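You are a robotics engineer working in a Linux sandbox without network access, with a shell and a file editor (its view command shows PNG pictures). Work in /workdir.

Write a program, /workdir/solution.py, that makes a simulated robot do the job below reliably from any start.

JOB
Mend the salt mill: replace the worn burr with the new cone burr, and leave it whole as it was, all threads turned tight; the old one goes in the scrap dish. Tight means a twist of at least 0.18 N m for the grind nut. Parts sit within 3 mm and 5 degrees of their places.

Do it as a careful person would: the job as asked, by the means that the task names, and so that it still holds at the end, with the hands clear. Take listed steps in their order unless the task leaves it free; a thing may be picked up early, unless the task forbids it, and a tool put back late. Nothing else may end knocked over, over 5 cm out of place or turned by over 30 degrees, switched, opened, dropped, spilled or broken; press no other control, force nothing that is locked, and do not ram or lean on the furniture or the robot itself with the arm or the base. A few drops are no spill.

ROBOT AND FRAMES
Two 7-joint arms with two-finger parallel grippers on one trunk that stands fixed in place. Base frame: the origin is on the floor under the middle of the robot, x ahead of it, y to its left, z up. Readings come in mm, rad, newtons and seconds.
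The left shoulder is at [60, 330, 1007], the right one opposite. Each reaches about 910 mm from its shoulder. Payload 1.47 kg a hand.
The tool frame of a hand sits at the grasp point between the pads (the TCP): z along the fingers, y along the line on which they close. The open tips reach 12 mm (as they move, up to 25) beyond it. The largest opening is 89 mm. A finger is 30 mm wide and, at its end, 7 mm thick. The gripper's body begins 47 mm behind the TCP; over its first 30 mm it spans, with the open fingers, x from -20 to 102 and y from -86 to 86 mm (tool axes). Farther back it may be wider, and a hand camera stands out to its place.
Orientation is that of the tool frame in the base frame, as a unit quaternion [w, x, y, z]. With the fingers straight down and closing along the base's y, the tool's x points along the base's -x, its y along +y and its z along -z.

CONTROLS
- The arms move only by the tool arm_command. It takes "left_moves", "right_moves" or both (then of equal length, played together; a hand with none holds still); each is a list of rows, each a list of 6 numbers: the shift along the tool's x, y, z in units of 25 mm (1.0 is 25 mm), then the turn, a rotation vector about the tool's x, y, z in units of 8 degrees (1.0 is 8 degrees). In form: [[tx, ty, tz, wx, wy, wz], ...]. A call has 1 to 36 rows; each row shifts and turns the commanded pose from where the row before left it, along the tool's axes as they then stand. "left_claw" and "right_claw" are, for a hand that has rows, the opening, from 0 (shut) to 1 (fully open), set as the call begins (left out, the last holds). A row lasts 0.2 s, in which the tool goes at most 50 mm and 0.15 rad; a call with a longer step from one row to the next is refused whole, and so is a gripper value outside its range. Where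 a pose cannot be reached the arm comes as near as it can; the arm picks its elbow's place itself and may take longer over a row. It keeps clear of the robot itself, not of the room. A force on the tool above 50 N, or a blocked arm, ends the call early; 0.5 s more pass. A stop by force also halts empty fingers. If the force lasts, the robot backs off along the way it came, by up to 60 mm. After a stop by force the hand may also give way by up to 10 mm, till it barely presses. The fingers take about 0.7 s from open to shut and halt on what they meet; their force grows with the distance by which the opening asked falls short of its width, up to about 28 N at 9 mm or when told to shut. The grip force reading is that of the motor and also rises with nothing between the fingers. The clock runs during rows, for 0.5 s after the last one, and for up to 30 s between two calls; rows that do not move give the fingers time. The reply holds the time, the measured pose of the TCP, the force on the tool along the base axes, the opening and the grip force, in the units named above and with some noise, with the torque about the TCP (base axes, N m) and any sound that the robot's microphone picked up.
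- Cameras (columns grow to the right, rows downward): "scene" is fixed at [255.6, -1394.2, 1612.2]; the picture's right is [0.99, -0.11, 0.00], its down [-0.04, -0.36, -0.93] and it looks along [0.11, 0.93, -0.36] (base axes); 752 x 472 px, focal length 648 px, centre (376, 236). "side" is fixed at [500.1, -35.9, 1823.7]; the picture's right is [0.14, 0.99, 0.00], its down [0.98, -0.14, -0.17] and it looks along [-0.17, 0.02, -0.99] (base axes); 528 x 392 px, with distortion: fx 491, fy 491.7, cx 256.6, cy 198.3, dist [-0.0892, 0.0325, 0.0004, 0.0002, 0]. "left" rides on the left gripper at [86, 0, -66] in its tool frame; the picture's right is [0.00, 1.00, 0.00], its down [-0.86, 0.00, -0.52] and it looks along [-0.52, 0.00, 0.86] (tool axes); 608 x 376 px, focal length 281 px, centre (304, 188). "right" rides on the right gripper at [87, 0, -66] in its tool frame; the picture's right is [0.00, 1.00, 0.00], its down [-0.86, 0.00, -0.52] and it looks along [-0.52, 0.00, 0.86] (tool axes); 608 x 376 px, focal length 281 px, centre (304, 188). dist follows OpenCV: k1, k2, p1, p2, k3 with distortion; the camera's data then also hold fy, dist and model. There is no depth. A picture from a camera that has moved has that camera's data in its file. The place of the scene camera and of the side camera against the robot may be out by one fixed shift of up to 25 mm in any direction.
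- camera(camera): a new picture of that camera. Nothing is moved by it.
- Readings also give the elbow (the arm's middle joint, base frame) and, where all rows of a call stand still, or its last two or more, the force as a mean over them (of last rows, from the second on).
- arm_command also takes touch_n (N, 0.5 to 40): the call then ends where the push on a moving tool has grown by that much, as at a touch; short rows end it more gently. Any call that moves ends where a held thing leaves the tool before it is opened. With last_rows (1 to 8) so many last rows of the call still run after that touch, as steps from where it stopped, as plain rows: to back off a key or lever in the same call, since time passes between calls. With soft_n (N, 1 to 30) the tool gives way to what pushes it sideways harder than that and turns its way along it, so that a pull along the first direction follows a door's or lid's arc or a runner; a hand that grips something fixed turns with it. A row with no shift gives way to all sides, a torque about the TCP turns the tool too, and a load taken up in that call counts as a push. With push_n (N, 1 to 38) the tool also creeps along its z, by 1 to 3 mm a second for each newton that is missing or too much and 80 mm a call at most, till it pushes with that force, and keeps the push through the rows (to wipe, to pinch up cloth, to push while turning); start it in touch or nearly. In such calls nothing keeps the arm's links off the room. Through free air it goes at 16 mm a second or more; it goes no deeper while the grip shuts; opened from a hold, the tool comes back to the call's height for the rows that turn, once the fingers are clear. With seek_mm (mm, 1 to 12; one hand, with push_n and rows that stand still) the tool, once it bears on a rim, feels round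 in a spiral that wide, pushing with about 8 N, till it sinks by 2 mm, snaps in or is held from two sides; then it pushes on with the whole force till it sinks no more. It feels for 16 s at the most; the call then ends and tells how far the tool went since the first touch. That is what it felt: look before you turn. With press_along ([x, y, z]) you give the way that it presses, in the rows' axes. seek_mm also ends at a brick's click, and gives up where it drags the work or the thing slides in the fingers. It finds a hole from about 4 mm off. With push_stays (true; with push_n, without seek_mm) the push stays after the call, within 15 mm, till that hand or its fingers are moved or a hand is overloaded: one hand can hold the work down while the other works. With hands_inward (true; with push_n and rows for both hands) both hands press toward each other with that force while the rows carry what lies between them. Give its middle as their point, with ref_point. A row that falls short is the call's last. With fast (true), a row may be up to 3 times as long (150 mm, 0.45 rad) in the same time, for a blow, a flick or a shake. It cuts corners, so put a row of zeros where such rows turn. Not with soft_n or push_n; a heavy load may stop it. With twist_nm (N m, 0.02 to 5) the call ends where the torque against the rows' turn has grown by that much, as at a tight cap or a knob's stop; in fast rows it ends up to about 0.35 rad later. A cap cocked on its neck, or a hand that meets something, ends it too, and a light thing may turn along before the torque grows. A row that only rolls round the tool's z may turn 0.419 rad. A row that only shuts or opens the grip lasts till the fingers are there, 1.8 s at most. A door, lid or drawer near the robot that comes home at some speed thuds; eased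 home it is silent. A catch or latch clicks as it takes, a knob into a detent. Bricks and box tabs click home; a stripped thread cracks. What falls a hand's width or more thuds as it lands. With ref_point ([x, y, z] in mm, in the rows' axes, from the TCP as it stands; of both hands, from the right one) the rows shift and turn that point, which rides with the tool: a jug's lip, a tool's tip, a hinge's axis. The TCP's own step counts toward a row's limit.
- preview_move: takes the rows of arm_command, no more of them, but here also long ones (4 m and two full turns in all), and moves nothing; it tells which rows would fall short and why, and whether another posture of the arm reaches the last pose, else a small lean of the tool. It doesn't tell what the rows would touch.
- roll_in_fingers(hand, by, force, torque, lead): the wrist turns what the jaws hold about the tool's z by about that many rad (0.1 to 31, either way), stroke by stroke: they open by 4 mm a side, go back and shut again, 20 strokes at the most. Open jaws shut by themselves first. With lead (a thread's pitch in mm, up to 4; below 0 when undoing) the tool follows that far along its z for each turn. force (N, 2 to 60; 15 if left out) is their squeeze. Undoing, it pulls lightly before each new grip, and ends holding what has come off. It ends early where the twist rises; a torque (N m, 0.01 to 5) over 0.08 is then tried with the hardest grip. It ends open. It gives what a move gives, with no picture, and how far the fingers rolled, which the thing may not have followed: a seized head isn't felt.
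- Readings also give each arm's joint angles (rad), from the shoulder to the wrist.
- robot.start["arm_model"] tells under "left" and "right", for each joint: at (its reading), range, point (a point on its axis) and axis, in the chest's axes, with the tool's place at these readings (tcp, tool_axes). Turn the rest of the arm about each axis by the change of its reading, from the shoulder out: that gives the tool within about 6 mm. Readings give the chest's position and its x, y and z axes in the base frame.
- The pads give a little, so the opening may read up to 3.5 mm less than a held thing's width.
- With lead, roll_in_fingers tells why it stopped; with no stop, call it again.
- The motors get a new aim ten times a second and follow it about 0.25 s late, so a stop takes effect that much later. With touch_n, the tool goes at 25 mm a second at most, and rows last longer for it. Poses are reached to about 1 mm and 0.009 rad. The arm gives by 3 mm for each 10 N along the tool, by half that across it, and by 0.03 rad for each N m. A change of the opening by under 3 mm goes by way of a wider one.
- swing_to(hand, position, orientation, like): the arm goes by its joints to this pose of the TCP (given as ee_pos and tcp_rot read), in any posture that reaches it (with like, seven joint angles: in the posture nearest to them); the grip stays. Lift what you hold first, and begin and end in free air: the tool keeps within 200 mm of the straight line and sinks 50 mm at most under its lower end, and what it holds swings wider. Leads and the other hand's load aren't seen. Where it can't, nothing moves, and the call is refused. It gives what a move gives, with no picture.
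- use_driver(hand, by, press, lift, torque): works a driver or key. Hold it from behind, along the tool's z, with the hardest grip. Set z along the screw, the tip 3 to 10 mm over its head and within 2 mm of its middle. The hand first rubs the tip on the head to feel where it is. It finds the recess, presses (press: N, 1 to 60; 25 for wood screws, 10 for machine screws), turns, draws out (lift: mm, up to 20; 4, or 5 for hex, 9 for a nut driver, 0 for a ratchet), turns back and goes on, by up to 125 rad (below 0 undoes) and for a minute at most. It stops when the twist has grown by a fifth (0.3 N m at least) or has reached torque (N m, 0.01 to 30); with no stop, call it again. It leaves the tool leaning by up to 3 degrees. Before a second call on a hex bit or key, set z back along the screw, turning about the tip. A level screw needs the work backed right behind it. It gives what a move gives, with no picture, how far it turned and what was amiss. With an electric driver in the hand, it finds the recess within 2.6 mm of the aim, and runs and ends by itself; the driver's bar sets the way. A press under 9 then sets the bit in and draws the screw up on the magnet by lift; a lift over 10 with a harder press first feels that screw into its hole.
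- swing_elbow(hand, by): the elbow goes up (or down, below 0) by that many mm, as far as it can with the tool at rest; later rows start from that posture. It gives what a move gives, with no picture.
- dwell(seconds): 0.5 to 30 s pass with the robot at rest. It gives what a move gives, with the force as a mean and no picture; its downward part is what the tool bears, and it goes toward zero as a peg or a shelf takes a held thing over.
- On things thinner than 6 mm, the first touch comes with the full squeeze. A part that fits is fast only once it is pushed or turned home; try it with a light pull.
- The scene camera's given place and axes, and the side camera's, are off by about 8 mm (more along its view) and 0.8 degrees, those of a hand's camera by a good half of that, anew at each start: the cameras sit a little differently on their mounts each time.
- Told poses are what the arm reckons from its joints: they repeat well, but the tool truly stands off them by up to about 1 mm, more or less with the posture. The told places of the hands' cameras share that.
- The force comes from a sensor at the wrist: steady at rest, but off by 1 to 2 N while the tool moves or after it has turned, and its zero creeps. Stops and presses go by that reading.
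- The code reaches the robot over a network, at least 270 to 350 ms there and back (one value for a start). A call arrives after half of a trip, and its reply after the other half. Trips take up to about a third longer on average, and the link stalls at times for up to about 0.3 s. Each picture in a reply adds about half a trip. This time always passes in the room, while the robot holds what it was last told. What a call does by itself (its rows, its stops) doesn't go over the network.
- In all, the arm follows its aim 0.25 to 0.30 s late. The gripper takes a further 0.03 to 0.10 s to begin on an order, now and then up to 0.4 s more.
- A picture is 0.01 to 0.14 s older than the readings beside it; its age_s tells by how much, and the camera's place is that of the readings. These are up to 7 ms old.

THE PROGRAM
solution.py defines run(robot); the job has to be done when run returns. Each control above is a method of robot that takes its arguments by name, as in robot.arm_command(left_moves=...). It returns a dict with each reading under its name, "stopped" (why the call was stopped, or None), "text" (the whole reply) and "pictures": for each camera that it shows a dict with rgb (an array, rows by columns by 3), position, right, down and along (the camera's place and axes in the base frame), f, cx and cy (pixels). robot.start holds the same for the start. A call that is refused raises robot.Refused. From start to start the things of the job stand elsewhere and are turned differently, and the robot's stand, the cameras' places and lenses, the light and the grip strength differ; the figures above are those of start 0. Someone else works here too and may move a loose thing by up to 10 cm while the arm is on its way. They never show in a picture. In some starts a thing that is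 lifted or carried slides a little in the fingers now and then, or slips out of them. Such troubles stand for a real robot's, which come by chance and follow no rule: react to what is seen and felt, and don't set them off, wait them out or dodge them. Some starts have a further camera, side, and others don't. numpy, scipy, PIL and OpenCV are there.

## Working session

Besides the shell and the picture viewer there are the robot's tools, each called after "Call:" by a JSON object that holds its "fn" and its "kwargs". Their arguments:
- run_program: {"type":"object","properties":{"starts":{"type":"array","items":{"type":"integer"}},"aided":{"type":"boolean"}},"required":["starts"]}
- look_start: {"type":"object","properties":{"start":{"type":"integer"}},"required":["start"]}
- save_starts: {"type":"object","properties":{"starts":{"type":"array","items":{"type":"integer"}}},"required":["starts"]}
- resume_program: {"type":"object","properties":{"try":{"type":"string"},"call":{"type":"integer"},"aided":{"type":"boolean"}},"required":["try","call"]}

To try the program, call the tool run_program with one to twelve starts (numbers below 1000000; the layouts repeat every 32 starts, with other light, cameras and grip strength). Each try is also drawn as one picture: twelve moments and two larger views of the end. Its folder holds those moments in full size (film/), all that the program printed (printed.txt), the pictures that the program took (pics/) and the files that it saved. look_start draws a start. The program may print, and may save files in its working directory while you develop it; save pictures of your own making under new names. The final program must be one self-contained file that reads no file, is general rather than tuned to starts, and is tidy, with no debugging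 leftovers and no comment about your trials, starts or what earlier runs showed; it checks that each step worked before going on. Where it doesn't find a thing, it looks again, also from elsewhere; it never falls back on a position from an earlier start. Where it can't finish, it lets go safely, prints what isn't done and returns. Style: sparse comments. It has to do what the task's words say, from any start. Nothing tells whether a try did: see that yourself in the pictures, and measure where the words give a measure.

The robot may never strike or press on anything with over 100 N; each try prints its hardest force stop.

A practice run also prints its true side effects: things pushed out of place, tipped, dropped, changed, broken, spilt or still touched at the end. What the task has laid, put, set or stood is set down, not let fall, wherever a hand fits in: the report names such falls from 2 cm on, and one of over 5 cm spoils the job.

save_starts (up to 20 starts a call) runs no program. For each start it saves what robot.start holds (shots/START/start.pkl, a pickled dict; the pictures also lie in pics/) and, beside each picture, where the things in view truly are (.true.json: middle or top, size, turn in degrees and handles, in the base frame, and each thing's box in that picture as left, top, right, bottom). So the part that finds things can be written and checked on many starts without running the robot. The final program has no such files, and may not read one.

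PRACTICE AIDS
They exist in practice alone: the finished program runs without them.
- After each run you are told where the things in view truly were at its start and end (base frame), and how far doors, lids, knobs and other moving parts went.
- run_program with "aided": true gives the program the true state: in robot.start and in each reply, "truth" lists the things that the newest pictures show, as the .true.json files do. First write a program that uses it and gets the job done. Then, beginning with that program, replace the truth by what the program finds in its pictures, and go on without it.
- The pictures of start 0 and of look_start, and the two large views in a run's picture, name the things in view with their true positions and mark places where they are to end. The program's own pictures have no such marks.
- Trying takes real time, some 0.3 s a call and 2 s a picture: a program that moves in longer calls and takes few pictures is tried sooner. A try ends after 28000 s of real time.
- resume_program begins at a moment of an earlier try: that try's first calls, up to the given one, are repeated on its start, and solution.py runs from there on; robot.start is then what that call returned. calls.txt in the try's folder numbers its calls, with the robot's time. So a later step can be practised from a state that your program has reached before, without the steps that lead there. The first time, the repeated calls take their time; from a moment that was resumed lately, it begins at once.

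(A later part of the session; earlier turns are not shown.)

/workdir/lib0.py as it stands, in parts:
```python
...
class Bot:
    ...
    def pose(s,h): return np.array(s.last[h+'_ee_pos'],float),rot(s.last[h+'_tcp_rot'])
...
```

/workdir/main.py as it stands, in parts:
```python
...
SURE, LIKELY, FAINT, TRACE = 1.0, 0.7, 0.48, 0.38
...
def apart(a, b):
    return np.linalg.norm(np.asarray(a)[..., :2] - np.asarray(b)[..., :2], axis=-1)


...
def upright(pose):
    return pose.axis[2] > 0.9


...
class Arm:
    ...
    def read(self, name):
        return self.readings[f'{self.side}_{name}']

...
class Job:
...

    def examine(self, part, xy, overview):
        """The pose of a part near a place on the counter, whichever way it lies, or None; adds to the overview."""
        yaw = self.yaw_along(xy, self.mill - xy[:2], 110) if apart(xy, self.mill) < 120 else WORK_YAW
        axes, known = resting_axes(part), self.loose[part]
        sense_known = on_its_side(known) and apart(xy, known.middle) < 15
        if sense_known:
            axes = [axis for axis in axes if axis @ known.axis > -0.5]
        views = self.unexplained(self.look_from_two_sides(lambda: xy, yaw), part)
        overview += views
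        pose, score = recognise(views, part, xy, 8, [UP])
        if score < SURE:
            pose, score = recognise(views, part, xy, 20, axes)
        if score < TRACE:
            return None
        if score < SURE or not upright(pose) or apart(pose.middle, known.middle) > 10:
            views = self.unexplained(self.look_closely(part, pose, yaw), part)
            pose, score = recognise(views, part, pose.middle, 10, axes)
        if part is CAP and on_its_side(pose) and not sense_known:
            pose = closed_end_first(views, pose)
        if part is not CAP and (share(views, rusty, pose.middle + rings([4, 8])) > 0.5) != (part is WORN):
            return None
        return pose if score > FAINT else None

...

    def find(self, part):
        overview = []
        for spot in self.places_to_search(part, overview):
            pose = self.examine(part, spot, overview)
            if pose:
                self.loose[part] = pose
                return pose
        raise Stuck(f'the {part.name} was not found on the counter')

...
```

```bash
cd /workdir && sed -n 900,1322p main.py
```

```text
            holder.go(at((place[0] - 110, max(place[1] + 120, 150)), 200), yaw, HOLD_PITCH, OPEN)
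            self.holding = True
            holder.go(place + 130 * back + 50 * UP)
            holder.go(place + 75 * back)
            if self.mill_in_place():
                holder.go(place, step=15)
                holder.settle()
                if self.mill_in_place():
                    holder.grip(0)
                    if abs(holder.read('grip_width') - 55) < 4.5:
                        self.centre_on_mill()
                        return
            self.release_mill()
        raise Stuck('the mill could not be taken hold of')

    def release_mill(self):
        if self.holding:
            holder, back = self.holder, -heading(self.holder.yaw)
            holder.grip(OPEN)
            holder.go(holder.goal + 75 * back, step=20)
            holder.go(holder.goal + 40 * back + 100 * UP)
            self.park_holder()
            self.holding = False

    def take(self, part, pose):
        """Shuts the fingers on a part; tells whether they have it."""
        self.hand.grip(0)
        if self.hand.grips(part):
            self.hand.load = part
            self.note_held(pose)
        return self.hand.load is part

    def note_held(self, pose):
        self.in_hand = Pose(self.hand.axes.T @ (pose.middle - self.hand.pos), self.hand.axes.T @ pose.axis)

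    def held(self):
        return Pose(self.hand.pos + self.hand.axes @ self.in_hand.middle, self.hand.axes @ self.in_hand.axis)

    def underside(self):
        pose = self.held()
        return pose.middle[2] - depth(self.hand.load, pose.axis) - COUNTER

    def carrying_pose(self, xy, height, yaw, pitch=0.0):
        """The TCP that brings the underside of the carried part to a height over a place."""
        axes = tool_axes(yaw, pitch)
        return at(xy, height + depth(self.hand.load, axes @ self.in_hand.axis)) - axes @ self.in_hand.middle

    def let_go(self, part):
        hand = self.hand
        hand.load = None
        hand.grip(2 * part.radius + 18)
        hand.go(hand.goal + (32 + part.height / 2) * UP, step=15)

    def check_grip(self):
        """Follows the carried part where it has slid in the fingers."""
        part, view, pose = self.hand.load, self.look(), self.held()
        edges = face(part) if upright(pose) else outline(part, pose.axis, view.eye - pose.middle)
        spot, score = view.fit(edges, pose.middle, 2)
        if score < LIKELY or apart(spot, pose.middle) > 1.2:
            fits = [view.fit(edges, pose.middle - drop * UP, 7) for drop in np.arange(-12, FINGERTIP - part.sink, 0.5)]
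            spot, score = max(fits, key=lambda fit: fit[1] - 0.03 * apart(fit[0], pose.middle))
            if score > LIKELY:
                self.note_held(Pose(spot, pose.axis))
        return view

    def pick(self, part, erect=False):
        """Grips a loose part, with a fresh look at each stage of the approach; gives the turn that is to follow."""
        hand, width, pose = self.hand, 2 * part.radius + 22, None
        for _ in range(8):
            if pose is None:
                self.travel(at(self.loose[part].middle, CRUISE), hand.yaw, width=width)
                pose = self.find(part)
            yaw, pitch, turn = self.best_grasp(part, pose, erect)
            looking = min(pitch, 0) if turn else pitch
            above = grasp(part, pose, yaw, looking) + (2 * depth(part, pose.axis) + 5) * UP
            above[2] = min(above[2], COUNTER + 2 * depth(part, pose.axis) + 33)
            if apart(hand.goal, above) < 3 and abs(hand.yaw - yaw) < 1:
                hand.go(above, yaw, looking, width)
            else:
                self.travel(above, yaw, looking, width)
            view = self.look()
            seen = self.sight(part, view, pose, 10)
            if seen and self.shows_other_end(part, view, seen):
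                pose = self.loose[part] = Pose(pose.middle, -pose.axis)
                continue
            if seen and apart(seen.middle, pose.middle) < 6 and self.close_on(part, seen, yaw, pitch, turn):
                del self.loose[part]
                return turn
            hand.go(hand.goal + 45 * UP, width=width, step=15, wait=3)
            self.pause(2)
            pose = None
        raise Stuck(f'the {part.name} could not be picked up')

    def close_on(self, part, pose, yaw, pitch, turn):
        """Comes down over a part and takes it, unless something is in the way or it has gone."""
        hand, tcp = self.hand, grasp(part, pose, yaw, pitch, turn)
        if pitch != hand.pitch:
            hand.go([*tcp[:2], hand.goal[2]], yaw, pitch)
        if hand.go(tcp, step=5, touch_n=4)['stopped'] and hand.pos[2] > tcp[2] + 2:
            return False
        hand.settle()
        again = self.sight(part, self.look(), pose, 7, TRACE) if upright(pose) else pose
        if not again or apart(again.middle, pose.middle) > 2.5 or not self.take(part, pose):
            return False
        gripped = self.sight(part, self.look(), pose, 4) if upright(pose) else None
        self.in_hand.middle[1] = hand.axes[:, 1] @ (gripped.middle - hand.pos) if gripped else 0
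        return True

    def set_down(self, xy, floor, leeway=10):
        """Lowers the carried part and lets go of it, if it touches within the leeway of where the floor should be."""
        hand, part = self.hand, self.hand.load
        for height, step, force in ((14, 5, 4), (-12, 3, 2)):
            pos = self.carrying_pose(xy, floor + height, hand.yaw, hand.pitch)
            if hand.go(pos, step=step, touch_n=force)['stopped']:
                if self.underside() > floor + leeway:
                    self.check_grip()
                if self.underside() <= floor + leeway:
                    self.loose[part] = on_counter(part, xy, self.held().axis)
                    self.let_go(part)
                    return True
                break
        hand.go(hand.goal + 30 * UP, step=10)
        return False

    def park(self, part):
        """Puts the carried part down. An early touch at a second place means that it hangs lower than was thought."""
        hand = self.hand
        for leeway in (10, 32, 32, 32):
            xy, yaw = self.free_spot(part)
            self.travel(self.carrying_pose(xy, 56, yaw, hand.pitch), yaw, hand.pitch)
            if self.set_down(xy, 0, leeway):
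                return
            self.room = np.minimum(self.room, apart(self.spots, xy) - 20)
        raise Stuck(f'the {part.name} could not be set down')

    def turn_over(self, part, turn):
        """Turns the gripped part just over the counter, about the line on which the fingers close."""
        hand, xy = self.hand, self.held().middle
        hand.go(hand.goal + 20 * UP, step=10)
        hand.go(self.carrying_pose(xy, 20, hand.yaw, hand.pitch + turn), pitch=hand.pitch + turn)
        if not self.set_down(xy, 0, 32):
            self.park(part)

    def fetch(self, part):
        """Ends with the part upright in an upright hand, after turning it or moving it to a better place if need be."""
        self.release_mill()
        self.centre_on_mill()
        for _ in range(10):
            turn = self.pick(part, erect=True)
            if turn:
                self.turn_over(part, turn)
            elif self.hand.pitch or not upright(self.held()):
                self.park(part)
            else:
                return
        raise Stuck(f'the {part.name} could not be stood upright')

    def recover(self):
        """Finds out where a part that slipped out has come to lie."""
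        hand, part = self.hand, self.hand.load
        hand.load, fell_at = None, hand.pos
        self.travel(at(fell_at, CRUISE), hand.yaw, width=OPEN)
        self.pause(2)
        self.release_mill()
        self.stack = [other for other in self.stack if other is not part]
        if apart(fell_at, self.mill) < 15 and self.height_on_mill(part) is not None:
            self.stack.append(part)
            return
        self.loose[part] = on_counter(part, fell_at)
        if part is not WORN:
            self.find(part)

    # The steps of the job

    def seated(self, part):
        return Pose(at(self.mill, self.top_height(part) - part.height / 2), UP)

    def grip_on_mill(self, part):
        self.travel(at(self.mill, CRUISE), WORK_YAW, width=2 * part.radius + 18)
        self.hand.go(grasp(part, self.seated(part), WORK_YAW, 0), step=15)
        self.hand.settle()
        if not self.take(part, self.seated(part)):
            raise Stuck(f'the {part.name} could not be gripped on the mill')

    def lift_off(self, part):
        hand = self.hand
        hand.go(hand.goal + 20 * UP, step=3, loaded=True)
        hand.go(at(hand.goal, self.cruise), step=12, loaded=True)
        self.stack.remove(part)

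    def remove_cap(self):
        if CAP in self.stack:
            self.hold_mill()
            self.lettering = self.look().lettering(self.seated(CAP).middle)
            self.grip_on_mill(CAP)
            self.lift_off(CAP)
            self.park(CAP)

    def stroke(self, top, sense, **options):
        """Takes a new grip on the nut and turns it, following the thread; sense 1 undoes it."""
        hand = self.hand
        hand.go(at(self.mill, top + NUT.sink), WORK_YAW - sense * STROKE / 2, width=40, wait=2)
        hand.grip(0)
        if not hand.grips(NUT):
            raise Stuck('the grind nut could not be gripped on the mill')
        rise = sense * THREAD_PITCH * STROKE / 360
        return hand.go(hand.goal + rise * UP, WORK_YAW + sense * STROKE / 2, loaded=True, **options)

    def remove_nut(self):
        if NUT not in self.stack:
            return
        if self.holding:
            self.centre_on_mill()
        else:
            self.hold_mill()
        self.travel(at(self.mill, NUT_HOME + NUT.sink + 12), WORK_YAW - STROKE / 2, width=40)
        for _ in range(26):
            self.stroke(NUT_HOME + THREAD_PITCH * min(self.undone, THREAD_TURNS), 1)
            self.undone += STROKE / 360
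            if self.undone > THREAD_TURNS and self.hand.comes_loose(4.0):
                self.hand.load, self.in_hand = NUT, Pose((NUT.sink + NUT.height / 2) * UP, -UP)
                self.lift_off(NUT)
                self.park(NUT)
                return
        raise Stuck('the grind nut did not come off')

    def locate_dish(self):
        views = []
        for view in self.look_round(self.dish):
            views.append(view)
            found = find_dish(views, self.dish, 200)
            if found is not None:
                self.dish = found
                return view
        raise Stuck('the scrap dish was lost from sight')

    def worn_burr_in_dish(self):
        spots = grid(at(self.dish, 20), 42, 2.0)[..., None, :] + rings([4, 8], count=6)
        return share([self.look()], rusty, spots).max() > 0.8

    def scrap_worn_burr(self):
        if WORN in self.stack:
            if self.holding:
                self.centre_on_mill()
            else:
                self.hold_mill()
            self.grip_on_mill(WORN)
            self.lift_off(WORN)
            self.release_mill()
        else:
            self.locate_dish()
            if self.worn_burr_in_dish():
                del self.loose[WORN]
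                return
            self.pick(WORN)
        for _ in range(4):
            self.locate_dish()
            _, yaw, pitch = self.settings(self.dish, DISH_HEIGHT, LEANS)[0]
            self.travel(self.carrying_pose(self.dish, DISH_HEIGHT + 25, yaw, pitch), yaw, pitch)
            below = at(self.dish, DISH_FLOOR) + rings([30, 38])
            if share([self.look()], black, below) > 0.4 and self.set_down(self.dish, DISH_FLOOR):
                break
            self.pause(2)
        else:
            raise Stuck('the worn burr could not be set down in the scrap dish')
        del self.loose[WORN]
        if not self.worn_burr_in_dish():
            raise Stuck('the worn burr is not seen in the scrap dish')

    def lower_onto_mill(self, part):
        """Sets the carried part on the mill, trying a little to each side while it rests on the rim."""
        hand = self.hand
        self.travel(at(self.mill, self.cruise), WORK_YAW)
        view = self.check_grip()
        yaw = self.yaw_along(self.mill, heading(self.cap_yaw), 20) if part is CAP else WORK_YAW
        for ahead, aside in ((0, 0), (1, 0), (-1, 0), (0, 1), (0, -1), (2, 0), (-2, 0), (1.5, 1.5), (-1.5, -1.5),
                             (1.5, -1.5), (-1.5, 1.5), (3, 0), (-3, 0), (4.5, 0), (-4.5, 0)):
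            spot = self.sight_mill(view, 5)
            if spot is None or apart(spot, self.mill) > 3:
                self.centre_on_mill()
            xy = at(self.mill) + ahead * heading(yaw) + aside * heading(yaw + 90)
            hand.go(self.carrying_pose(xy, max(self.underside(), part.rim + 3), yaw), yaw)
            if not hand.go(self.carrying_pose(xy, part.rim + 3, yaw), step=5, touch_n=3)['stopped']:
                hand.settle()
                hand.go(self.carrying_pose(xy, part.rest - 4, yaw), step=2.5, touch_n=2)
            hand.push(5)
            if self.underside() > part.rest + 1.5:
                self.check_grip()
            if self.underside() < part.rim - 3:
                self.mill = self.held().middle[:2]
                self.stack.append(part)
                return
            hand.go(hand.pos + 8 * UP, step=4)
            view = self.check_grip()
        raise Stuck(f'the {part.name} would not go onto the mill')

    def bring_to_mill(self, part):
        """Ends with the part gripped on the mill."""
        if part in self.stack:
            self.centre_on_mill()
            self.grip_on_mill(part)
        else:
            self.fetch(part)
            self.lower_onto_mill(part)

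    def height_after_release(self, part):
        """Lets go of a part on the mill and gives how high it then lies; None if it has fallen off."""
        self.let_go(part)
        height = self.height_on_mill(part)
        if height is None:
            self.stack.remove(part)
            self.loose[part] = on_counter(part, self.mill)
        return height

    def place_on_mill(self, part):
        """Brings a part onto the shaft, and sees that it lies as low as it should."""
        hand = self.hand
        for _ in range(3):
            self.bring_to_mill(part)
            for _ in range(4):
                if self.underside() > part.rest + 1.5:
                    hand.push(6, 8)
            hand.go(loaded=True)
            height = self.height_after_release(part)
            if height is not None and abs(height - part.rest - part.height) < 4.5:
                return
        raise Stuck(f'the {part.name} does not sit properly on the mill')

    def twist_home(self):
        """Turns the seated nut on in small steps until the fingers slip; gives the greatest twist felt."""
        hand, greatest = self.hand, 0.0

        def twist():
            return (hand.read('ft_torque')[2] - self.holder.read('ft_torque')[2]) / 2

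        hand.go(at(self.mill, NUT_HOME + NUT.sink), WORK_YAW + 50, width=40, wait=2, rest=2)
        zero = twist()
        hand.grip(0)
        for _ in range(25):
            hand.go(yaw=hand.yaw - 4, loaded=True)
            felt = twist() - zero
            greatest = max(greatest, felt)
            if greatest > 0.38 or greatest > 0.26 and felt < greatest - 0.05:
                break
        return greatest

    def tighten_nut(self):
        self.hold_mill()
        top = NUT.rest + NUT.height
        self.travel(at(self.mill, top + NUT.sink + 12), WORK_YAW + STROKE / 2, width=40)
        for _ in range(30):
            stopped = self.stroke(top, -1, twist_nm=0.15)['stopped']
            top = max(top - THREAD_PITCH * STROKE / 360, NUT_HOME)
            if stopped and top < NUT_HOME + 1 and self.twist_home() > 0.26:
                break
        else:
            raise Stuck('the grind nut did not come tight')
        self.let_go(NUT)
        height = self.height_on_mill(NUT)
        if height is None or height > NUT_HOME + 4.5:
            raise Stuck('the grind nut is not screwed right down')
        self.undone = 0.0

    def replace_cap(self):
        hand = self.hand
        for force in (18, 22, 26, 30):
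            self.bring_to_mill(CAP)
            heard = hand.push(force, 8).get('heard')
            hand.go(loaded=True)
            fast = 'snap' in str(heard) or not hand.comes_loose(2.5)
            if not fast:
                hand.push(5)
            height = self.height_after_release(CAP)
            if fast and height is not None and height < self.top_height(CAP) + 1.8:
                return
        raise Stuck('the cap did not snap on')

    def do(self, step):
        for _ in range(5):
            try:
                return step()
            except Dropped:
                self.recover()
        raise Stuck('parts keep slipping out of the fingers')

    def withdraw(self):
        """Puts down whatever is carried and takes both hands away."""
        hand = self.hand
        try:
            if hand.load and hand.load not in self.stack:
                self.park(hand.load)
        except Dropped:
            pass
        except Stuck:
            hand.load = None
            hand.go(at(hand.goal, FINGERTIP), step=5, touch_n=2)
        hand.load = None
        hand.grip(min(hand.read('grip_width') + 16, OPEN))
        self.travel(at((400, -350), 280), -100)
        self.release_mill()


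def run(robot):
    job = Job(robot)
    steps = [('find the mill, the dish and the new burr', job.survey),
             ('take the cap off', job.remove_cap),
             ('unscrew the grind nut', job.remove_nut),
             ('put the worn burr in the scrap dish', job.scrap_worn_burr),
             ('fit the new burr', lambda: job.place_on_mill(NEW)),
             ('set the grind nut on', lambda: job.place_on_mill(NUT)),
             ('tighten the grind nut', job.tighten_nut),
             ('put the cap back', job.replace_cap)]
    try:
        while steps:
            job.do(steps[0][1])
            steps.pop(0)
        print('The mill is mended.')
    except (Stuck, robot.Refused) as trouble:
        print(f'Stopped: {trouble}. Not done: ' + '; '.join(name for name, _ in steps) + '.')
    try:
        job.withdraw()
    except (Stuck, robot.Refused) as trouble:
        print(f'The hands could not be taken clear: {trouble}.')
```

```bash
cd /workdir && for s in 85 66 83; do echo "=== $s"; grep -n FAIL runs/045_start$s/dev.txt; done; echo; awk '/DROP/{buf=""} {buf=buf"\n"$0} /FAIL.*could not be picked/{print buf}' runs/045_start85/dev.txt | cut -c1-200 | head -70
```

```text
=== 85
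197:[1319] FAIL grind nut 'the grind nut could not be picked up' at 1319 true [ 472. -384.  897.] (180, 129.0)
=== 66
57:[472] FAIL grind nut 'the grind nut cannot be reached' at 472 true [ 530. -208.  897.] (0, 114.0)
80:[645] FAIL cap 'the cap was not found on the counter' at 645 true [  445. -1041.    25.] (180, -39.0)
168:[1267] FAIL new burr 'the new burr could not be picked up' at 1267 true [ 575. -280.  903.] (0, 9.0)
=== 83
70:[582] FAIL grind nut 'the grind nut was not found on the counter' at 582 true None (None, None)
131:[938] FAIL cap 'the cap cannot be reached' at 938 true [633. -81. 918.] (90, -39.0)
205:[1397] FAIL new burr 'the new burr could not be picked up' at 1397 true [ 588. -105.  903.] (0, 131.0)


[1113] DROP grind nut 201 call 601
[1113] SLID grind nut [ 1.1 -0.3 21.8] [-32.5   1.6 196.9] tilt 178 tcp [505.2, -387.4, 1094.8]
[1113] heard thud
[1124]     recognise 259 0.31 grind nut [ 483.2 -372.7  903.6] [-0.2 -1.   0. ] err [11.2 11.3] (180, 129.0)
[1124]   examine [ 505.2 -387.4] grind nut None true [ 472. -384.  897.] (180, 129.0)
[1144]     recognise 142 0.82 grind nut [ 472.1 -384.9  897. ] [-0. -0. -1.] err [ 0.1 -0.9] (180, 129.0)
[1144]   examine [ 475. -390.] grind nut [ 472.1 -384.9  897. ] [-0. -0. -1.] err [ 0.1 -0.9] (180, 129.0)
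[1144] RECOVER ['worn burr'] {'cap': array([ 530. , -380. ,  915.1]), 'new burr': array([ 510. , -320. ,  903.1]), 'grind nut': array([ 472.1, -384.9,  897. ])}
[1144] LIES grind nut [ 472. -384.  897.] (180, 129.0)
[1144] STEP <lambda> call 620
[1153]   mill [-0.4 -0.8] tilt 0
[1160]   examine [ 472.1 -384.9] grind nut [ 472. -385.  897.] [0. 0. 1.] err [-0. -1.] (180, 129.0)
[1160]   angles grind nut [-177.6    0.     0. ]
[1180]   examine [ 472. -385.] grind nut [ 471.8 -385.2  897. ] [0. 0. 1.] err [-0.2 -1.2] (180, 129.0)
[1180]   angles grind nut [-177.6    0.     0. ]
[1200]   examine [ 471.8 -385.2] grind nut [ 471.7 -385.2  897. ] [0. 0. 1.] err [-0.3 -1.2] (180, 129.0)
[1200]   angles grind nut [-177.6    0.     0. ]
[1220]   examine [ 471.7 -385.2] grind nut [ 472.  -385.2  897. ] [0. 0. 1.] err [-0.  -1.2] (180, 129.0)
[1220]   angles grind nut [-177.6    0.     0. ]
[1240]   examine [ 472.  -385.2] grind nut [ 471.8 -385.2  897. ] [0. 0. 1.] err [-0.2 -1.2] (180, 129.0)
[1240]   angles grind nut [-177.6    0.     0. ]
[1260]   examine [ 471.8 -385.2] grind nut [ 471.8 -385.6  897. ] [0. 0. 1.] err [-0.2 -1.6] (180, 129.0)
[1260]   angles grind nut [-177.7    0.     0. ]
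[1280]   examine [ 471.8 -385.6] grind nut [ 471.8 -385.4  897. ] [0. 0. 1.] err [-0.2 -1.4] (180, 129.0)
[1280]   angles grind nut [-177.7    0.     0. ]
[1300]   examine [ 471.8 -385.4] grind nut [ 471.8 -385.2  897. ] [0. 0. 1.] err [-0.2 -1.2] (180, 129.0)
[1300]   angles grind nut [-177.6    0.     0. ]
[1319] FAIL grind nut 'the grind nut could not be picked up' at 1319 true [ 472. -384.  897.] (180, 129.0)
```

```bash
cd /workdir && awk '/DROP/{buf=""} {buf=buf"\n"$0} /FAIL.*could not be picked/{print buf}' runs/045_start66/dev.txt | cut -c1-200 | head -60; awk '/DROP/{buf=""} {buf=buf"\n"$0} /FAIL.*could not be picked/{print buf}' runs/045_start83/dev.txt | cut -c1-200 | head -60
```

```text
[943] DROP new burr 60 call 510
[943] SLID cone burr [ 1.1 -0.1 26.4] [  3.7  34.9 193. ] tilt 0 tcp [576.1, -244.9, 1096.0]
[943] heard thud
[952]     recognise 261 0.31 new burr [ 586.8 -262.1  903.9] [-0.6 -0.8  0.3] err [11.8 17.9] (0, 9.0)
[952]   examine [ 576.1 -244.9] new burr None true [ 575. -280.  903.] (0, 9.0)
[965]     recognise 261 0.6 new burr [ 527.5 -202.7  903. ] [0. 0. 1.] err [-47.5  77.3] (0, 9.0)
[978]     recognise 244 0.59 new burr [ 527.9 -201.   903. ] [0. 0. 1.] err [-47.1  79. ] (0, 9.0)
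[978]   examine [ 530. -205.] new burr [ 527.9 -201.   903. ] [0. 0. 1.] err [-47.1  79. ] (0, 9.0)
[978] RECOVER ['worn burr'] {'new burr': array([ 527.9, -201. ,  903. ])}
[978] LIES new burr [ 575. -280.  903.] (0, 9.0)
[978] STEP <lambda> call 529
[986]   mill [-0.4  0.4] tilt 0
[994]     recognise 260 0.61 new burr [ 528.8 -202.6  903. ] [0. 0. 1.] err [-46.2  77.4] (0, 9.0)
[1006]     recognise 243 0.57 new burr [ 528.5 -201.   903. ] [0. 0. 1.] err [-46.5  79. ] (0, 9.0)
[1006]   examine [ 527.9 -201. ] new burr [ 528.5 -201.   903. ] [0. 0. 1.] err [-46.5  79. ] (0, 9.0)
[1006]   angles new burr [-14.6  16.    0. ]
[1030]     recognise 260 0.61 new burr [ 527.7 -203.4  903. ] [0. 0. 1.] err [-47.3  76.6] (0, 9.0)
[1042]     recognise 243 0.54 new burr [ 527.4 -201.9  903. ] [0. 0. 1.] err [-47.6  78.1] (0, 9.0)
[1042]   examine [ 528.5 -201. ] new burr [ 527.4 -201.9  903. ] [0. 0. 1.] err [-47.6  78.1] (0, 9.0)
[1042]   angles new burr [-14.7  16.    0. ]
[1065]     recognise 260 0.57 new burr [ 529.4 -201.6  903. ] [0. 0. 1.] err [-45.6  78.4] (0, 9.0)
[1078]     recognise 244 0.55 new burr [ 527.7 -201.7  903. ] [0. 0. 1.] err [-47.3  78.3] (0, 9.0)
[1078]   examine [ 527.4 -201.9] new burr [ 527.7 -201.7  903. ] [0. 0. 1.] err [-47.3  78.3] (0, 9.0)
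[1078]   angles new burr [-14.7  16.    0. ]
[1099]     recognise 260 0.61 new burr [ 527.5 -202.1  903. ] [0. 0. 1.] err [-47.5  77.9] (0, 9.0)
[1112]     recognise 243 0.57 new burr [ 527.8 -200.7  903. ] [0. 0. 1.] err [-47.2  79.3] (0, 9.0)
[1112]   examine [ 527.7 -201.7] new burr [ 527.8 -200.7  903. ] [0. 0. 1.] err [-47.2  79.3] (0, 9.0)
[1112]   angles new burr [-14.6  16.    0. ]
[1133]     recognise 260 0.63 new burr [ 527.6 -202.5  903. ] [0. 0. 1.] err [-47.4  77.5] (0, 9.0)
[1146]     recognise 244 0.57 new burr [ 527.6 -202.2  903. ] [0. 0. 1.] err [-47.4  77.8] (0, 9.0)
[1146]   examine [ 527.8 -200.7] new burr [ 527.6 -202.2  903. ] [0. 0. 1.] err [-47.4  77.8] (0, 9.0)
[1146]   angles new burr [-14.7  16.    0. ]
[1167]     recognise 260 0.58 new burr [ 527.9 -203.4  903. ] [0. 0. 1.] err [-47.1  76.6] (0, 9.0)
[1180]     recognise 243 0.53 new burr [ 527.5 -202.2  903. ] [0. 0. 1.] err [-47.5  77.8] (0, 9.0)
[1180]   examine [ 527.6 -202.2] new burr [ 527.5 -202.2  903. ] [0. 0. 1.] err [-47.5  77.8] (0, 9.0)
[1180]   angles new burr [-14.7  16.    0. ]
[1201]     recognise 260 0.61 new burr [ 529.3 -201.3  903. ] [0. 0. 1.] err [-45.7  78.7] (0, 9.0)
[1214]     recognise 244 0.58 new burr [ 527.8 -201.7  903. ] [0. 0. 1.] err [-47.2  78.3] (0, 9.0)
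[1214]   examine [ 527.5 -202.2] new burr [ 527.8 -201.7  903. ] [0. 0. 1.] err [-47.2  78.3] (0, 9.0)
[1214]   angles new burr [-14.7  16.    0. ]
[1235]     recognise 260 0.62 new burr [ 528.9 -202.2  903. ] [0. 0. 1.] err [-46.1  77.8] (0, 9.0)
[1248]     recognise 244 0.58 new burr [ 527.2 -203.   903. ] [0. 0. 1.] err [-47.8  77. ] (0, 9.0)
[1248]   examine [ 527.8 -201.7] new burr [ 527.2 -203.   903. ] [0. 0. 1.] err [-47.8  77. ] (0, 9.0)
[1248]   angles new burr [-14.8  16.    0. ]
[1267] FAIL new burr 'the new burr could not be picked up' at 1267 true [ 575. -280.  903.] (0, 9.0)

[971] DROP new burr 60 call 535
[971] SLID cone burr [-0.1 -0.8 25.6] [ 11.   34.8 192. ] tilt 0 tcp [582.4, -69.8, 1095.2]
[971] heard thud
[981]     recognise 265 0.5 new burr [599.8 -55.  904.3] [-0.8  0.6  0. ] err [11.8 50. ] (0, 131.0)
[994]     recognise 248 0.41 new burr [603.5 -50.4 904.3] [ 0.8 -0.7  0. ] err [15.5 54.6] (0, 131.0)
[994]   examine [582.4 -69.8] new burr None true [ 588. -105.  903.] (0, 131.0)
[1003]     recognise 275 0.2 new burr [588.7  54.2 903.9] [-0.2 -0.9  0.3] err [  0.7 159.2] (0, 131.0)
[1003]   examine [580.  70.] new burr None true [ 588. -105.  903.] (0, 131.0)
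[1013]     recognise 267 0.27 new burr [597.4  15.5 903.9] [ 0.9 -0.2  0.3] err [  9.4 120.5] (0, 131.0)
[1013]   examine [600.  20.] new burr None true [ 588. -105.  903.] (0, 131.0)
[1037]     recognise 265 0.25 new burr [567.4  12.7 903. ] [0. 0. 1.] err [-20.6 117.7] (0, 131.0)
[1037]   examine [570.  25.] new burr None true [ 588. -105.  903.] (0, 131.0)
[1047]     recognise 271 0.6 new burr [621.4 -64.9 903.9] [-0.9  0.4  0.3] err [33.4 40.1] (0, 131.0)
[1061]     recognise 229 0.52 new burr [615.6 -74.6 904.3] [-0.7  0.7  0. ] err [27.6 30.4] (0, 131.0)
[1061]   examine [635. -50.] new burr [615.6 -74.6 904.3] [-0.7  0.7  0. ] err [27.6 30.4] (0, 131.0)
[1061] RECOVER ['worn burr'] {'new burr': array([615.6, -74.6, 904.3])}
[1061] LIES new burr [ 588. -105.  903.] (0, 131.0)
[1061] STEP <lambda> call 582
[1068]   mill [-0.  -0.8] tilt 0
[1075]     recognise 265 0.71 new burr [621.2 -65.4 903.9] [-0.8  0.6  0.3] err [33.2 39.6] (0, 131.0)
[1087]     recognise 228 0.5 new burr [616.7 -72.2 904.3] [-0.7  0.7  0. ] err [28.7 32.8] (0, 131.0)
[1087]   examine [615.6 -74.6] new burr [616.7 -72.2 904.3] [-0.7  0.7  0. ] err [28.7 32.8] (0, 131.0)
[1087]   angles new burr [-224.8   16.     0. ]
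[1092] MOVED mill cap [633.0, -81.0, 918.0] [632.0, -86.0, 918.0] tilt 90
[1107]     recognise 265 0.68 new burr [619.5 -68.9 903.9] [-0.7  0.7  0.3] err [31.5 36.1] (0, 131.0)
[1120]     recognise 208 0.56 new burr [615.7 -73.2 903.9] [-0.8  0.6  0.3] err [27.7 31.8] (0, 131.0)
[1120]   examine [616.7 -72.2] new burr [615.7 -73.2 903.9] [-0.8  0.6  0.3] err [27.7 31.8] (0, 131.0)
[1120]   angles new burr [-215.2   16.     0. ]
[1140]     recognise 266 0.67 new burr [620.9 -70.5 903.9] [-0.8  0.6  0.3] err [32.9 34.5] (0, 131.0)
[1152]     recognise 209 0.44 new burr [611.7 -75.3 904.3] [-0.7  0.7  0. ] err [23.7 29.7] (0, 131.0)
[1152]   examine [615.7 -73.2] new burr None true [ 588. -105.  903.] (0, 131.0)
[1161]     recognise 270 0.31 new burr [599.5  17.4 903.9] [ 0.9 -0.2  0.3] err [ 11.5 122.4] (0, 131.0)
[1161]   examine [595.  25.] new burr None true [ 588. -105.  903.] (0, 131.0)
[1174]     recognise 272 0.42 new burr [638.8 -81.6 903.9] [-0.9  0.4  0.3] err [50.8 23.4] (0, 131.0)
[1189]     recognise 169 0.52 new burr [646.8 -87.4 903.9] [-0.8  0.6  0.3] err [58.8 17.6] (0, 131.0)
[1189]   examine [650. -60.] new burr [646.8 -87.4 903.9] [-0.8  0.6  0.3] err [58.8 17.6] (0, 131.0)
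[1189]   angles new burr [-215.2    0.     0. ]
[1198]   short right [641.3 -83.5 950.3] [640.9 -85.2 965.9] -215 0 [0.175, 0.6, 0.339, 1.243, -0.201, 1.33, 1.126]
[1201]   short right [641.3 -83.5 995.3] [641.9 -82.7 979.8] -215 0 [0.18, 0.607, 0.34, 1.192, -0.19, 1.375, 1.112]
[1213]     recognise 269 0.67 new burr [637.  -95.1 903.9] [-0.7  0.7  0.3] err [49.   9.9] (0, 131.0)
[1227]     recognise 149 0.57 new burr [644.8 -89.8 903.9] [-0.7  0.7  0.3] err [56.8 15.2] (0, 131.0)
[1227]   examine [646.8 -87.4] new burr [644.8 -89.8 903.9] [-0.7  0.7  0.3] err [56.8 15.2] (0, 131.0)
[1227]   angles new burr [-224.8    0.     0. ]
[1234]   short right [640.1 -85.  950.3] [640.2 -85.4 966.4] -225 0 [0.182, 0.592, 0.325, 1.255, -0.19, 1.321, 1.281]
[1237]   short right [640.1 -85.  995.3] [639.9 -84.9 978.9] -225 0 [0.185, 0.595, 0.323, 1.211, -0.176, 1.367, 1.276]
[1249]     recognise 263 0.57 new burr [637.5 -94.8 903.9] [-0.7  0.7  0.3] err [49.5 10.2] (0, 131.0)
[1264]     recognise 149 0.58 new burr [645.3 -89.6 903.9] [-0.7  0.7  0.3] err [57.3 15.4] (0, 131.0)
[1264]   examine [644.8 -89.8] new burr [645.3 -89.6 903.9] [-0.7  0.7  0.3] err [57.3 15.4] (0, 131.0)
[1264]   angles new burr [-224.8    0.     0. ]
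[1272]   short right [640.5 -84.8 950.3] [640.6 -85.1 966. ] -225 0 [0.175, 0.597, 0.335, 1.248, -0.194, 1.325, 1.286]
[1275]   short right [640.5 -84.8 995.3] [640.  -84.5 979.7] -225 0 [0.18, 0.588, 0.332, 1.222, -0.185, 1.356, 1.281]
[1287]     recognise 264 0.59 new burr [638.8 -93.8 903.9] [-0.7  0.7  0.3] err [50.8 11.2] (0, 131.0)
[1302]     recognise 149 0.57 new burr [645.2 -89.6 903.9] [-0.7  0.7  0.3] err [57.2 15.4] (0, 131.0)
[1302]   examine [645.3 -89.6] new burr [645.2 -89.6 903.9] [-0.7  0.7  0.3] err [57.2 15.4] (0, 131.0)
[1302]   angles new burr [-224.8    0.     0. ]
[1310]   short right [640.4 -84.8 950.3] [640.3 -85.6 965.9] -225 0 [0.18, 0.6, 0.328, 1.243, -0.19, 1.335, 1.283]
[1312]   short right [640.4 -84.8 995.3] [639.8 -84.4 979.5] -225 0 [0.18, 0.592, 0.33, 1.216, -0.176, 1.361, 1.276]
[1324]     recognise 264 0.57 new burr [639.2 -93.1 903.9] [-0.7  0.7  0.3] err [51.2 11.9] (0, 131.0)
[1339]     recognise 148 0.57 new burr [646.2 -88.9 903.9] [-0.7  0.7  0.3] err [58.2 16.1] (0, 131.0)
```

```bash
cd /workdir && cp main.py main_v6.py && cat ed.py && python3 - <<'E'
import re
s=open('main.py').read()
def sub(a,b):
    global s
    assert s.count(a)==1,(a,s.count(a))
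    s=s.replace(a,b)
sub("def examine(self, part, xy, overview):","def examine(self, part, xy, overview, closely):")
sub("        if score < SURE or not upright(pose) or apart(pose.middle, known.middle) > 10:\n",
    "        if closely or score < SURE or not upright(pose) or apart(pose.middle, known.middle) > 10:\n")
sub("    def find(self, part):\n","    def find(self, part, closely):\n")
sub("pose = self.examine(part, spot, overview)","pose = self.examine(part, spot, overview, closely)")
sub("""        for _ in range(8):
            if pose is None:""","""        for attempt in range(8):
            if pose is None:""")
sub("                pose = self.find(part)\n","                pose = self.find(part, closely=attempt > 0 or not upright(self.loose[part]))\n")
sub("            self.find(part)\n\n    # The steps","            self.find(part, closely=True)\n\n    # The steps")
open('main.py','w').write(s)
E
diff main_v6.py main.py; awk 'length>120' main.py; python3 -m pyflakes main.py 2>&1 | head
```

```text
def sub(*pairs, file='main.py'):
    s=open(file).read()
    for a,b in zip(pairs[::2],pairs[1::2]):
        assert s.count(a)==1,(s.count(a),a)
        s=s.replace(a,b)
    open(file,'w').write(s)
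def between(a,b,new,file='main.py'):
    s=open(file).read(); assert s.count(a)==1,(s.count(a),a); i=s.index(a); j=s.index(b,i+1)
    open(file,'w').write(s[:i]+new+s[j:])
711c711
<     def examine(self, part, xy, overview):
---
>     def examine(self, part, xy, overview, closely):
725c725
<         if score < SURE or not upright(pose) or apart(pose.middle, known.middle) > 10:
---
>         if closely or score < SURE or not upright(pose) or apart(pose.middle, known.middle) > 10:
747c747
<     def find(self, part):
---
>     def find(self, part, closely):
750c750
<             pose = self.examine(part, spot, overview)
---
>             pose = self.examine(part, spot, overview, closely)
968c968
<         for _ in range(8):
---
>         for attempt in range(8):
971c971
<                 pose = self.find(part)
---
>                 pose = self.find(part, closely=attempt > 0 or not upright(self.loose[part]))
1070c1070
<             self.find(part)
---
>             self.find(part, closely=True)
python3.13: No module named pyflakes
```

```bash
cd /workdir && for s in 57 63 66 72; do echo "=== $s"; awk '/DROP/{buf=""} {buf=buf"\n"$0} /FAIL.*(cannot be reached|nut was not found|cap \x27\x27)/{print buf}' runs/045_start$s/dev.txt | cut -c1-190 | head -34; done
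```

```text
=== 57

[393] DROP grind nut 36 call 204
[393] SLID grind nut [ 1.2  0.1 21.1] [ 12.2  12.2 189.5] tilt 90 tcp [521.6, -146.9, 1093.5]
[393] heard thud, thud
[403]     recognise 261 0.42 grind nut [ 531.9 -161.4  903.6] [-0.6  0.8  0. ] err [-0.1 -0.4] (90, 45.0)
[414]     recognise 244 0.45 grind nut [ 531.8 -159.9  903.6] [-0.8  0.6  0. ] err [-0.2  1.1] (90, 45.0)
[414]   examine [ 521.6 -146.9] grind nut None true [ 532. -161.  904.] (90, 45.0)
[420]     recognise 262 0.44 grind nut [ 532.9 -158.9  903.6] [-0.8  0.6  0. ] err [0.9 2.1] (90, 45.0)
[432]     recognise 243 0.47 grind nut [ 531.7 -160.3  903.6] [-0.8  0.6  0. ] err [-0.3  0.7] (90, 45.0)
[432]   examine [ 530. -165.] grind nut None true [ 532. -161.  904.] (90, 45.0)
[440]     recognise 262 0.23 grind nut [478.   78.4 903.6] [0.6 0.8 0. ] err [-54.  239.4] (90, 45.0)
[440]   examine [470.  90.] grind nut None true [ 532. -161.  904.] (90, 45.0)
[464]     recognise 261 0.3 grind nut [557.9 -77.9 903.6] [-1.  -0.2  0. ] err [25.9 83.1] (90, 45.0)
[464]   examine [555. -85.] grind nut None true [ 532. -161.  904.] (90, 45.0)
[472]     recognise 263 0.29 grind nut [508.1 -88.8 903.6] [-0.6  0.8  0. ] err [-23.9  72.2] (90, 45.0)
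[472]   examine [515. -80.] grind nut None true [ 532. -161.  904.] (90, 45.0)
[481]     recognise 262 0.44 grind nut [ 556.  -259.   903.6] [0.9 0.3 0. ] err [ 24. -98.] (90, 45.0)
[487] MOVED mill cap [531.0, -281.0, 915.0] [479.0, -239.0, 915.0] tilt 0
[489] MOVED mill cap [479.0, -239.0, 915.0] [461.0, -224.0, 915.0] tilt 0
[496]     recognise 143 0.05 grind nut [ 559.4 -266.6  897. ] [0. 0. 1.] err [  27.4 -105.6] (90, 45.0)
[496]   examine [ 550. -250.] grind nut None true [ 532. -161.  904.] (90, 45.0)
[528]     recognise 263 0.18 grind nut [459.2 130.6 903.6] [1. 0. 0.] err [-72.8 291.6] (90, 45.0)
[528]   examine [470. 150.] grind nut None true [ 532. -161.  904.] (90, 45.0)
[536]     recognise 261 0.23 grind nut [557.2  51.4 903.6] [ 0.8 -0.6  0. ] err [ 25.2 212.4] (90, 45.0)
[536]   examine [535.  60.] grind nut None true [ 532. -161.  904.] (90, 45.0)
[546]     recognise 260 0.23 grind nut [ 600.8 -423.4  903.6] [ 0.3 -0.9  0. ] err [  68.8 -262.4] (90, 45.0)
[546]   examine [ 580. -435.] grind nut None true [ 532. -161.  904.] (90, 45.0)
[572]     recognise 281 0.29 grind nut [517.  176.  903.6] [ 0.2 -1.   0. ] err [-15. 337.] (90, 45.0)
[572]   examine [535. 180.] grind nut None true [ 532. -161.  904.] (90, 45.0)
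[582]     recognise 262 0.42 grind nut [ 486.1 -218.7  903.6] [-1.   0.2  0. ] err [-45.9 -57.7] (90, 45.0)
[597]     recognise 144 0.23 grind nut [ 479.4 -220.1  897. ] [0. 0. 1.] err [-52.6 -59.1] (90, 45.0)
[597]   examine [ 465. -195.] grind nut None true [ 532. -161.  904.] (90, 45.0)
[608]     recognise 261 0.12 grind nut [ 493.7 -146.3  903.6] [0.6 0.8 0. ] err [-38.3  14.7] (90, 45.0)
[608]   examine [ 475. -135.] grind nut None true [ 532. -161.  904.] (90, 45.0)
=== 63

[299] DROP new burr 117 call 141
[299] SLID cone burr [ 0.7  0.5 26.5] [ 59.2 -11.1 190.3] tilt 90 tcp [625.2, -193.2, 1095.4]
[299] heard thud
[310]     recognise 267 0.19 new burr [ 647.5 -194.   903.9] [ 0.  -1.   0.3] err [-37.5  -3. ] (90, 109.0)
[310]   examine [ 625.2 -193.2] new burr None true [ 685. -191.  905.] (90, 109.0)
[320]     recognise 267 0.36 new burr [ 550.1 -136.1  903.9] [-1.  -0.1  0.3] err [-134.9   54.9] (90, 109.0)
[320]   examine [ 550. -130.] new burr None true [ 685. -191.  905.] (90, 109.0)
[328]     recognise 267 0.35 new burr [ 543.9 -133.7  903.9] [ 1.  -0.   0.3] err [-141.1   57.3] (90, 109.0)
[328]   examine [ 535. -125.] new burr None true [ 685. -191.  905.] (90, 109.0)
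[355]     recognise 271 0.97 new burr [ 685.6 -191.4  904.3] [0.9 0.3 0. ] err [ 0.6 -0.4] (90, 109.0)
[367]     recognise 271 0.8 new burr [ 686.2 -191.7  904.3] [0.9 0.3 0. ] err [ 1.2 -0.7] (90, 109.0)
[367]   examine [ 680. -185.] new burr [ 686.2 -191.7  904.3] [0.9 0.3 0. ] err [ 1.2 -0.7] (90, 109.0)
[367] RECOVER ['worn burr'] {'cap': array([ 590. , -340. ,  915.1]), 'grind nut': array([ 570., -440.,  897.]), 'new burr': array([ 686.2, -191.7,  904.3])}
[367] LIES new burr [ 685. -191.  905.] (90, 109.0)
[367] STEP <lambda> call 172
[374]   mill [ 1.2 -0.5] tilt 0
[382]     recognise 270 0.96 new burr [ 685.6 -191.4  904.3] [0.9 0.3 0. ] err [ 0.6 -0.4] (90, 109.0)
[393]     recognise 270 0.77 new burr [ 686.  -191.6  904.3] [0.9 0.3 0. ] err [ 1.  -0.6] (90, 109.0)
[393]   examine [ 686.2 -191.7] new burr [ 686.  -191.6  904.3] [0.9 0.3 0. ] err [ 1.  -0.6] (90, 109.0)
[400] FAIL new burr 'the new burr cannot be reached' at 400 true [ 685. -191.  905.] (90, 109.0)

[299] DROP new burr 117 call 141
[299] SLID cone burr [ 0.7  0.5 26.5] [ 59.2 -11.1 190.3] tilt 90 tcp [625.2, -193.2, 1095.4]
[299] heard thud
[310]     recognise 267 0.19 new burr [ 647.5 -194.   903.9] [ 0.  -1.   0.3] err [-37.5  -3. ] (90, 109.0)
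[310]   examine [ 625.2 -193.2] new burr None true [ 685. -191.  905.] (90, 109.0)
[320]     recognise 267 0.36 new burr [ 550.1 -136.1  903.9] [-1.  -0.1  0.3] err [-134.9   54.9] (90, 109.0)
[320]   examine [ 550. -130.] new burr None true [ 685. -191.  905.] (90, 109.0)
[328]     recognise 267 0.35 new burr [ 543.9 -133.7  903.9] [ 1.  -0.   0.3] err [-141.1   57.3] (90, 109.0)
[328]   examine [ 535. -125.] new burr None true [ 685. -191.  905.] (90, 109.0)
[355]     recognise 271 0.97 new burr [ 685.6 -191.4  904.3] [0.9 0.3 0. ] err [ 0.6 -0.4] (90, 109.0)
[367]     recognise 271 0.8 new burr [ 686.2 -191.7  904.3] [0.9 0.3 0. ] err [ 1.2 -0.7] (90, 109.0)
[367]   examine [ 680. -185.] new burr [ 686.2 -191.7  904.3] [0.9 0.3 0. ] err [ 1.2 -0.7] (90, 109.0)
=== 66

[411] DROP grind nut 59 call 214
[411] MOVED cone burr [589.0, -301.0, 903.0] [590.0, -311.0, 903.0] tilt 0
[411] SLID grind nut [ 0.3  0.5 20.4] [-51.4 -28.7 196.6] tilt 5 tcp [576.4, -244.3, 1094.6]
[411] heard thud
[421]     recognise 260 0.3 grind nut [ 555.2 -225.2  903.6] [0.2 1.  0. ] err [ 25.2 -17.2] (0, 114.0)
[421]   examine [ 576.4 -244.3] grind nut None true [ 530. -208.  897.] (0, 114.0)
[428]     recognise 260 0.58 grind nut [ 527.8 -209.4  897. ] [0. 0. 1.] err [-2.2 -1.4] (0, 114.0)
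[439]     recognise 242 0.53 grind nut [ 528.1 -209.2  897. ] [0. 0. 1.] err [-1.9 -1.2] (0, 114.0)
[439]   examine [ 530. -210.] grind nut [ 528.1 -209.2  897. ] [0. 0. 1.] err [-1.9 -1.2] (0, 114.0)
[439] RECOVER ['worn burr'] {'cap': array([ 570. , -360. ,  915.1]), 'new burr': array([ 590., -300.,  903.]), 'grind nut': array([ 528.1, -209.2,  897. ])}
[439] LIES grind nut [ 530. -208.  897.] (0, 114.0)
[439] STEP <lambda> call 233
[447]   mill [-0.6  0.5] tilt 0
[454]     recognise 260 0.58 grind nut [ 528.5 -208.8  897. ] [0. 0. 1.] err [-1.5 -0.8] (0, 114.0)
[464]     recognise 242 0.57 grind nut [ 528.5 -208.8  897. ] [0. 0. 1.] err [-1.5 -0.8] (0, 114.0)
[464]   examine [ 528.1 -209.2] grind nut [ 528.5 -208.8  897. ] [0. 0. 1.] err [-1.5 -0.8] (0, 114.0)
[472] FAIL grind nut 'the grind nut cannot be reached' at 472 true [ 530. -208.  897.] (0, 114.0)
=== 72

[451] DROP grind nut 36 call 229
[451] SLID grind nut [ 1.  -0.1 20.7] [ 91.2  -2.4 197.5] tilt 180 tcp [557.4, -161.1, 1094.5]
[451] heard thud
[462]     recognise 254 0.24 grind nut [ 543.8 -166.8  903.6] [-0. -1.  0.] err [-104.2    5.2] (180, -107.0)
[462]   examine [ 557.4 -161.1] grind nut None true [ 648. -172.  897.] (180, -107.0)
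[482]     recognise 136 1.16 grind nut [ 648.5 -172.9  897. ] [-0. -0. -1.] err [ 0.5 -0.9] (180, -107.0)
[482]   examine [ 640. -175.] grind nut [ 648.5 -172.9  897. ] [-0. -0. -1.] err [ 0.5 -0.9] (180, -107.0)
[482] RECOVER ['worn burr'] {'cap': array([ 590. , -300. ,  915.1]), 'new burr': array([ 590. , -480. ,  903.1]), 'grind nut': array([ 648.5, -172.9,  897. ])}
[482] LIES grind nut [ 648. -172.  897.] (180, -107.0)
[482] STEP <lambda> call 248
[491]   mill [0.5 0.1] tilt 0
[498]   examine [ 648.5 -172.9] grind nut [ 648.8 -173.4  897. ] [0. 0. 1.] err [ 0.8 -1.4] (180, -107.0)
[498]   angles grind nut [-135.1    0.     0. ]
[505]   OTHER END grind nut [ 648.3 -172.1  897. ] [0. 0. 1.] err [ 0.3 -0.1] (180, -107.0)
[505]   angles grind nut [-135.1    0.     0. ]
[515] picked grind nut in_hand [-0.2  0.  19.7] [0. 0. 1.] true [-0.5 -0.9 19.7] (180, -108.0)
[545]   let go grind nut 1.7 [-0.2, -0.1, 0.0]
[548] parked grind nut grind nut [ 510.  -400.   897.1] [-0. -0. -1.] err [0. 0.] (180, -173.0)
[556]   examine [ 510. -400.] grind nut [ 510.8 -401.3  897. ] [0. 0. 1.] err [ 0.8 -1.3] (180, -173.0)
[556]   angles grind nut [-189.    0.    0.]
[562]   OTHER END grind nut [ 511.1 -400.5  897. ] [0. 0. 1.] err [ 1.1 -0.5] (180, -173.0)
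[562]   angles grind nut [-249.  -60.   90.]
[579] picked grind nut in_hand [-11.4   0.   21.5] [-0.9 -0.   0.5] true [-12.1   0.6  20.2] (180, -174.0)
[588]   let go grind nut 2.9 [0.2, 0.3, 0.4]
[588] MOVED grind nut [511.0, -401.0, 908.0] [503.0, -382.0, 897.0] tilt 180
[590] TURNED grind nut [ 511.1 -401.2  903.6] [-0.4  0.9 -0. ] err [  8.1 -19.2] (180, -176.0) call 298
[598]     recognise 255 1.02 grind nut [ 503.2 -383.2  897. ] [-0. -0. -1.] err [ 0.2 -1.2] (180, -176.0)
[611]     recognise 136 1.12 grind nut [ 504.1 -382.3  897. ] [-0. -0. -1.] err [ 1.1 -0.3] (180, -176.0)
[611]   examine [ 511.1 -401.2] grind nut [ 504.1 -382.3  897. ] [-0. -0. -1.] err [ 1.1 -0.3] (180, -176.0)
[611]   angles grind nut [-256.7  -60.    90. ]
[626] picked grind nut in_hand [-11.    0.   21.8] [-0.9 -0.   0.5] true [-11.3   1.1  21.3] (180, -177.0)
[635]   let go grind nut 2.1 [0.3, 0.2, 0.2]
[635] MOVED grind nut [504.0, -384.0, 907.0] [511.0, -403.0, 897.0] tilt 0
```

```bash
cd /workdir && cp main.py solution.py && cp main.py main_v7.py && python3 -c "import solution"
```

```text
(no output)
```

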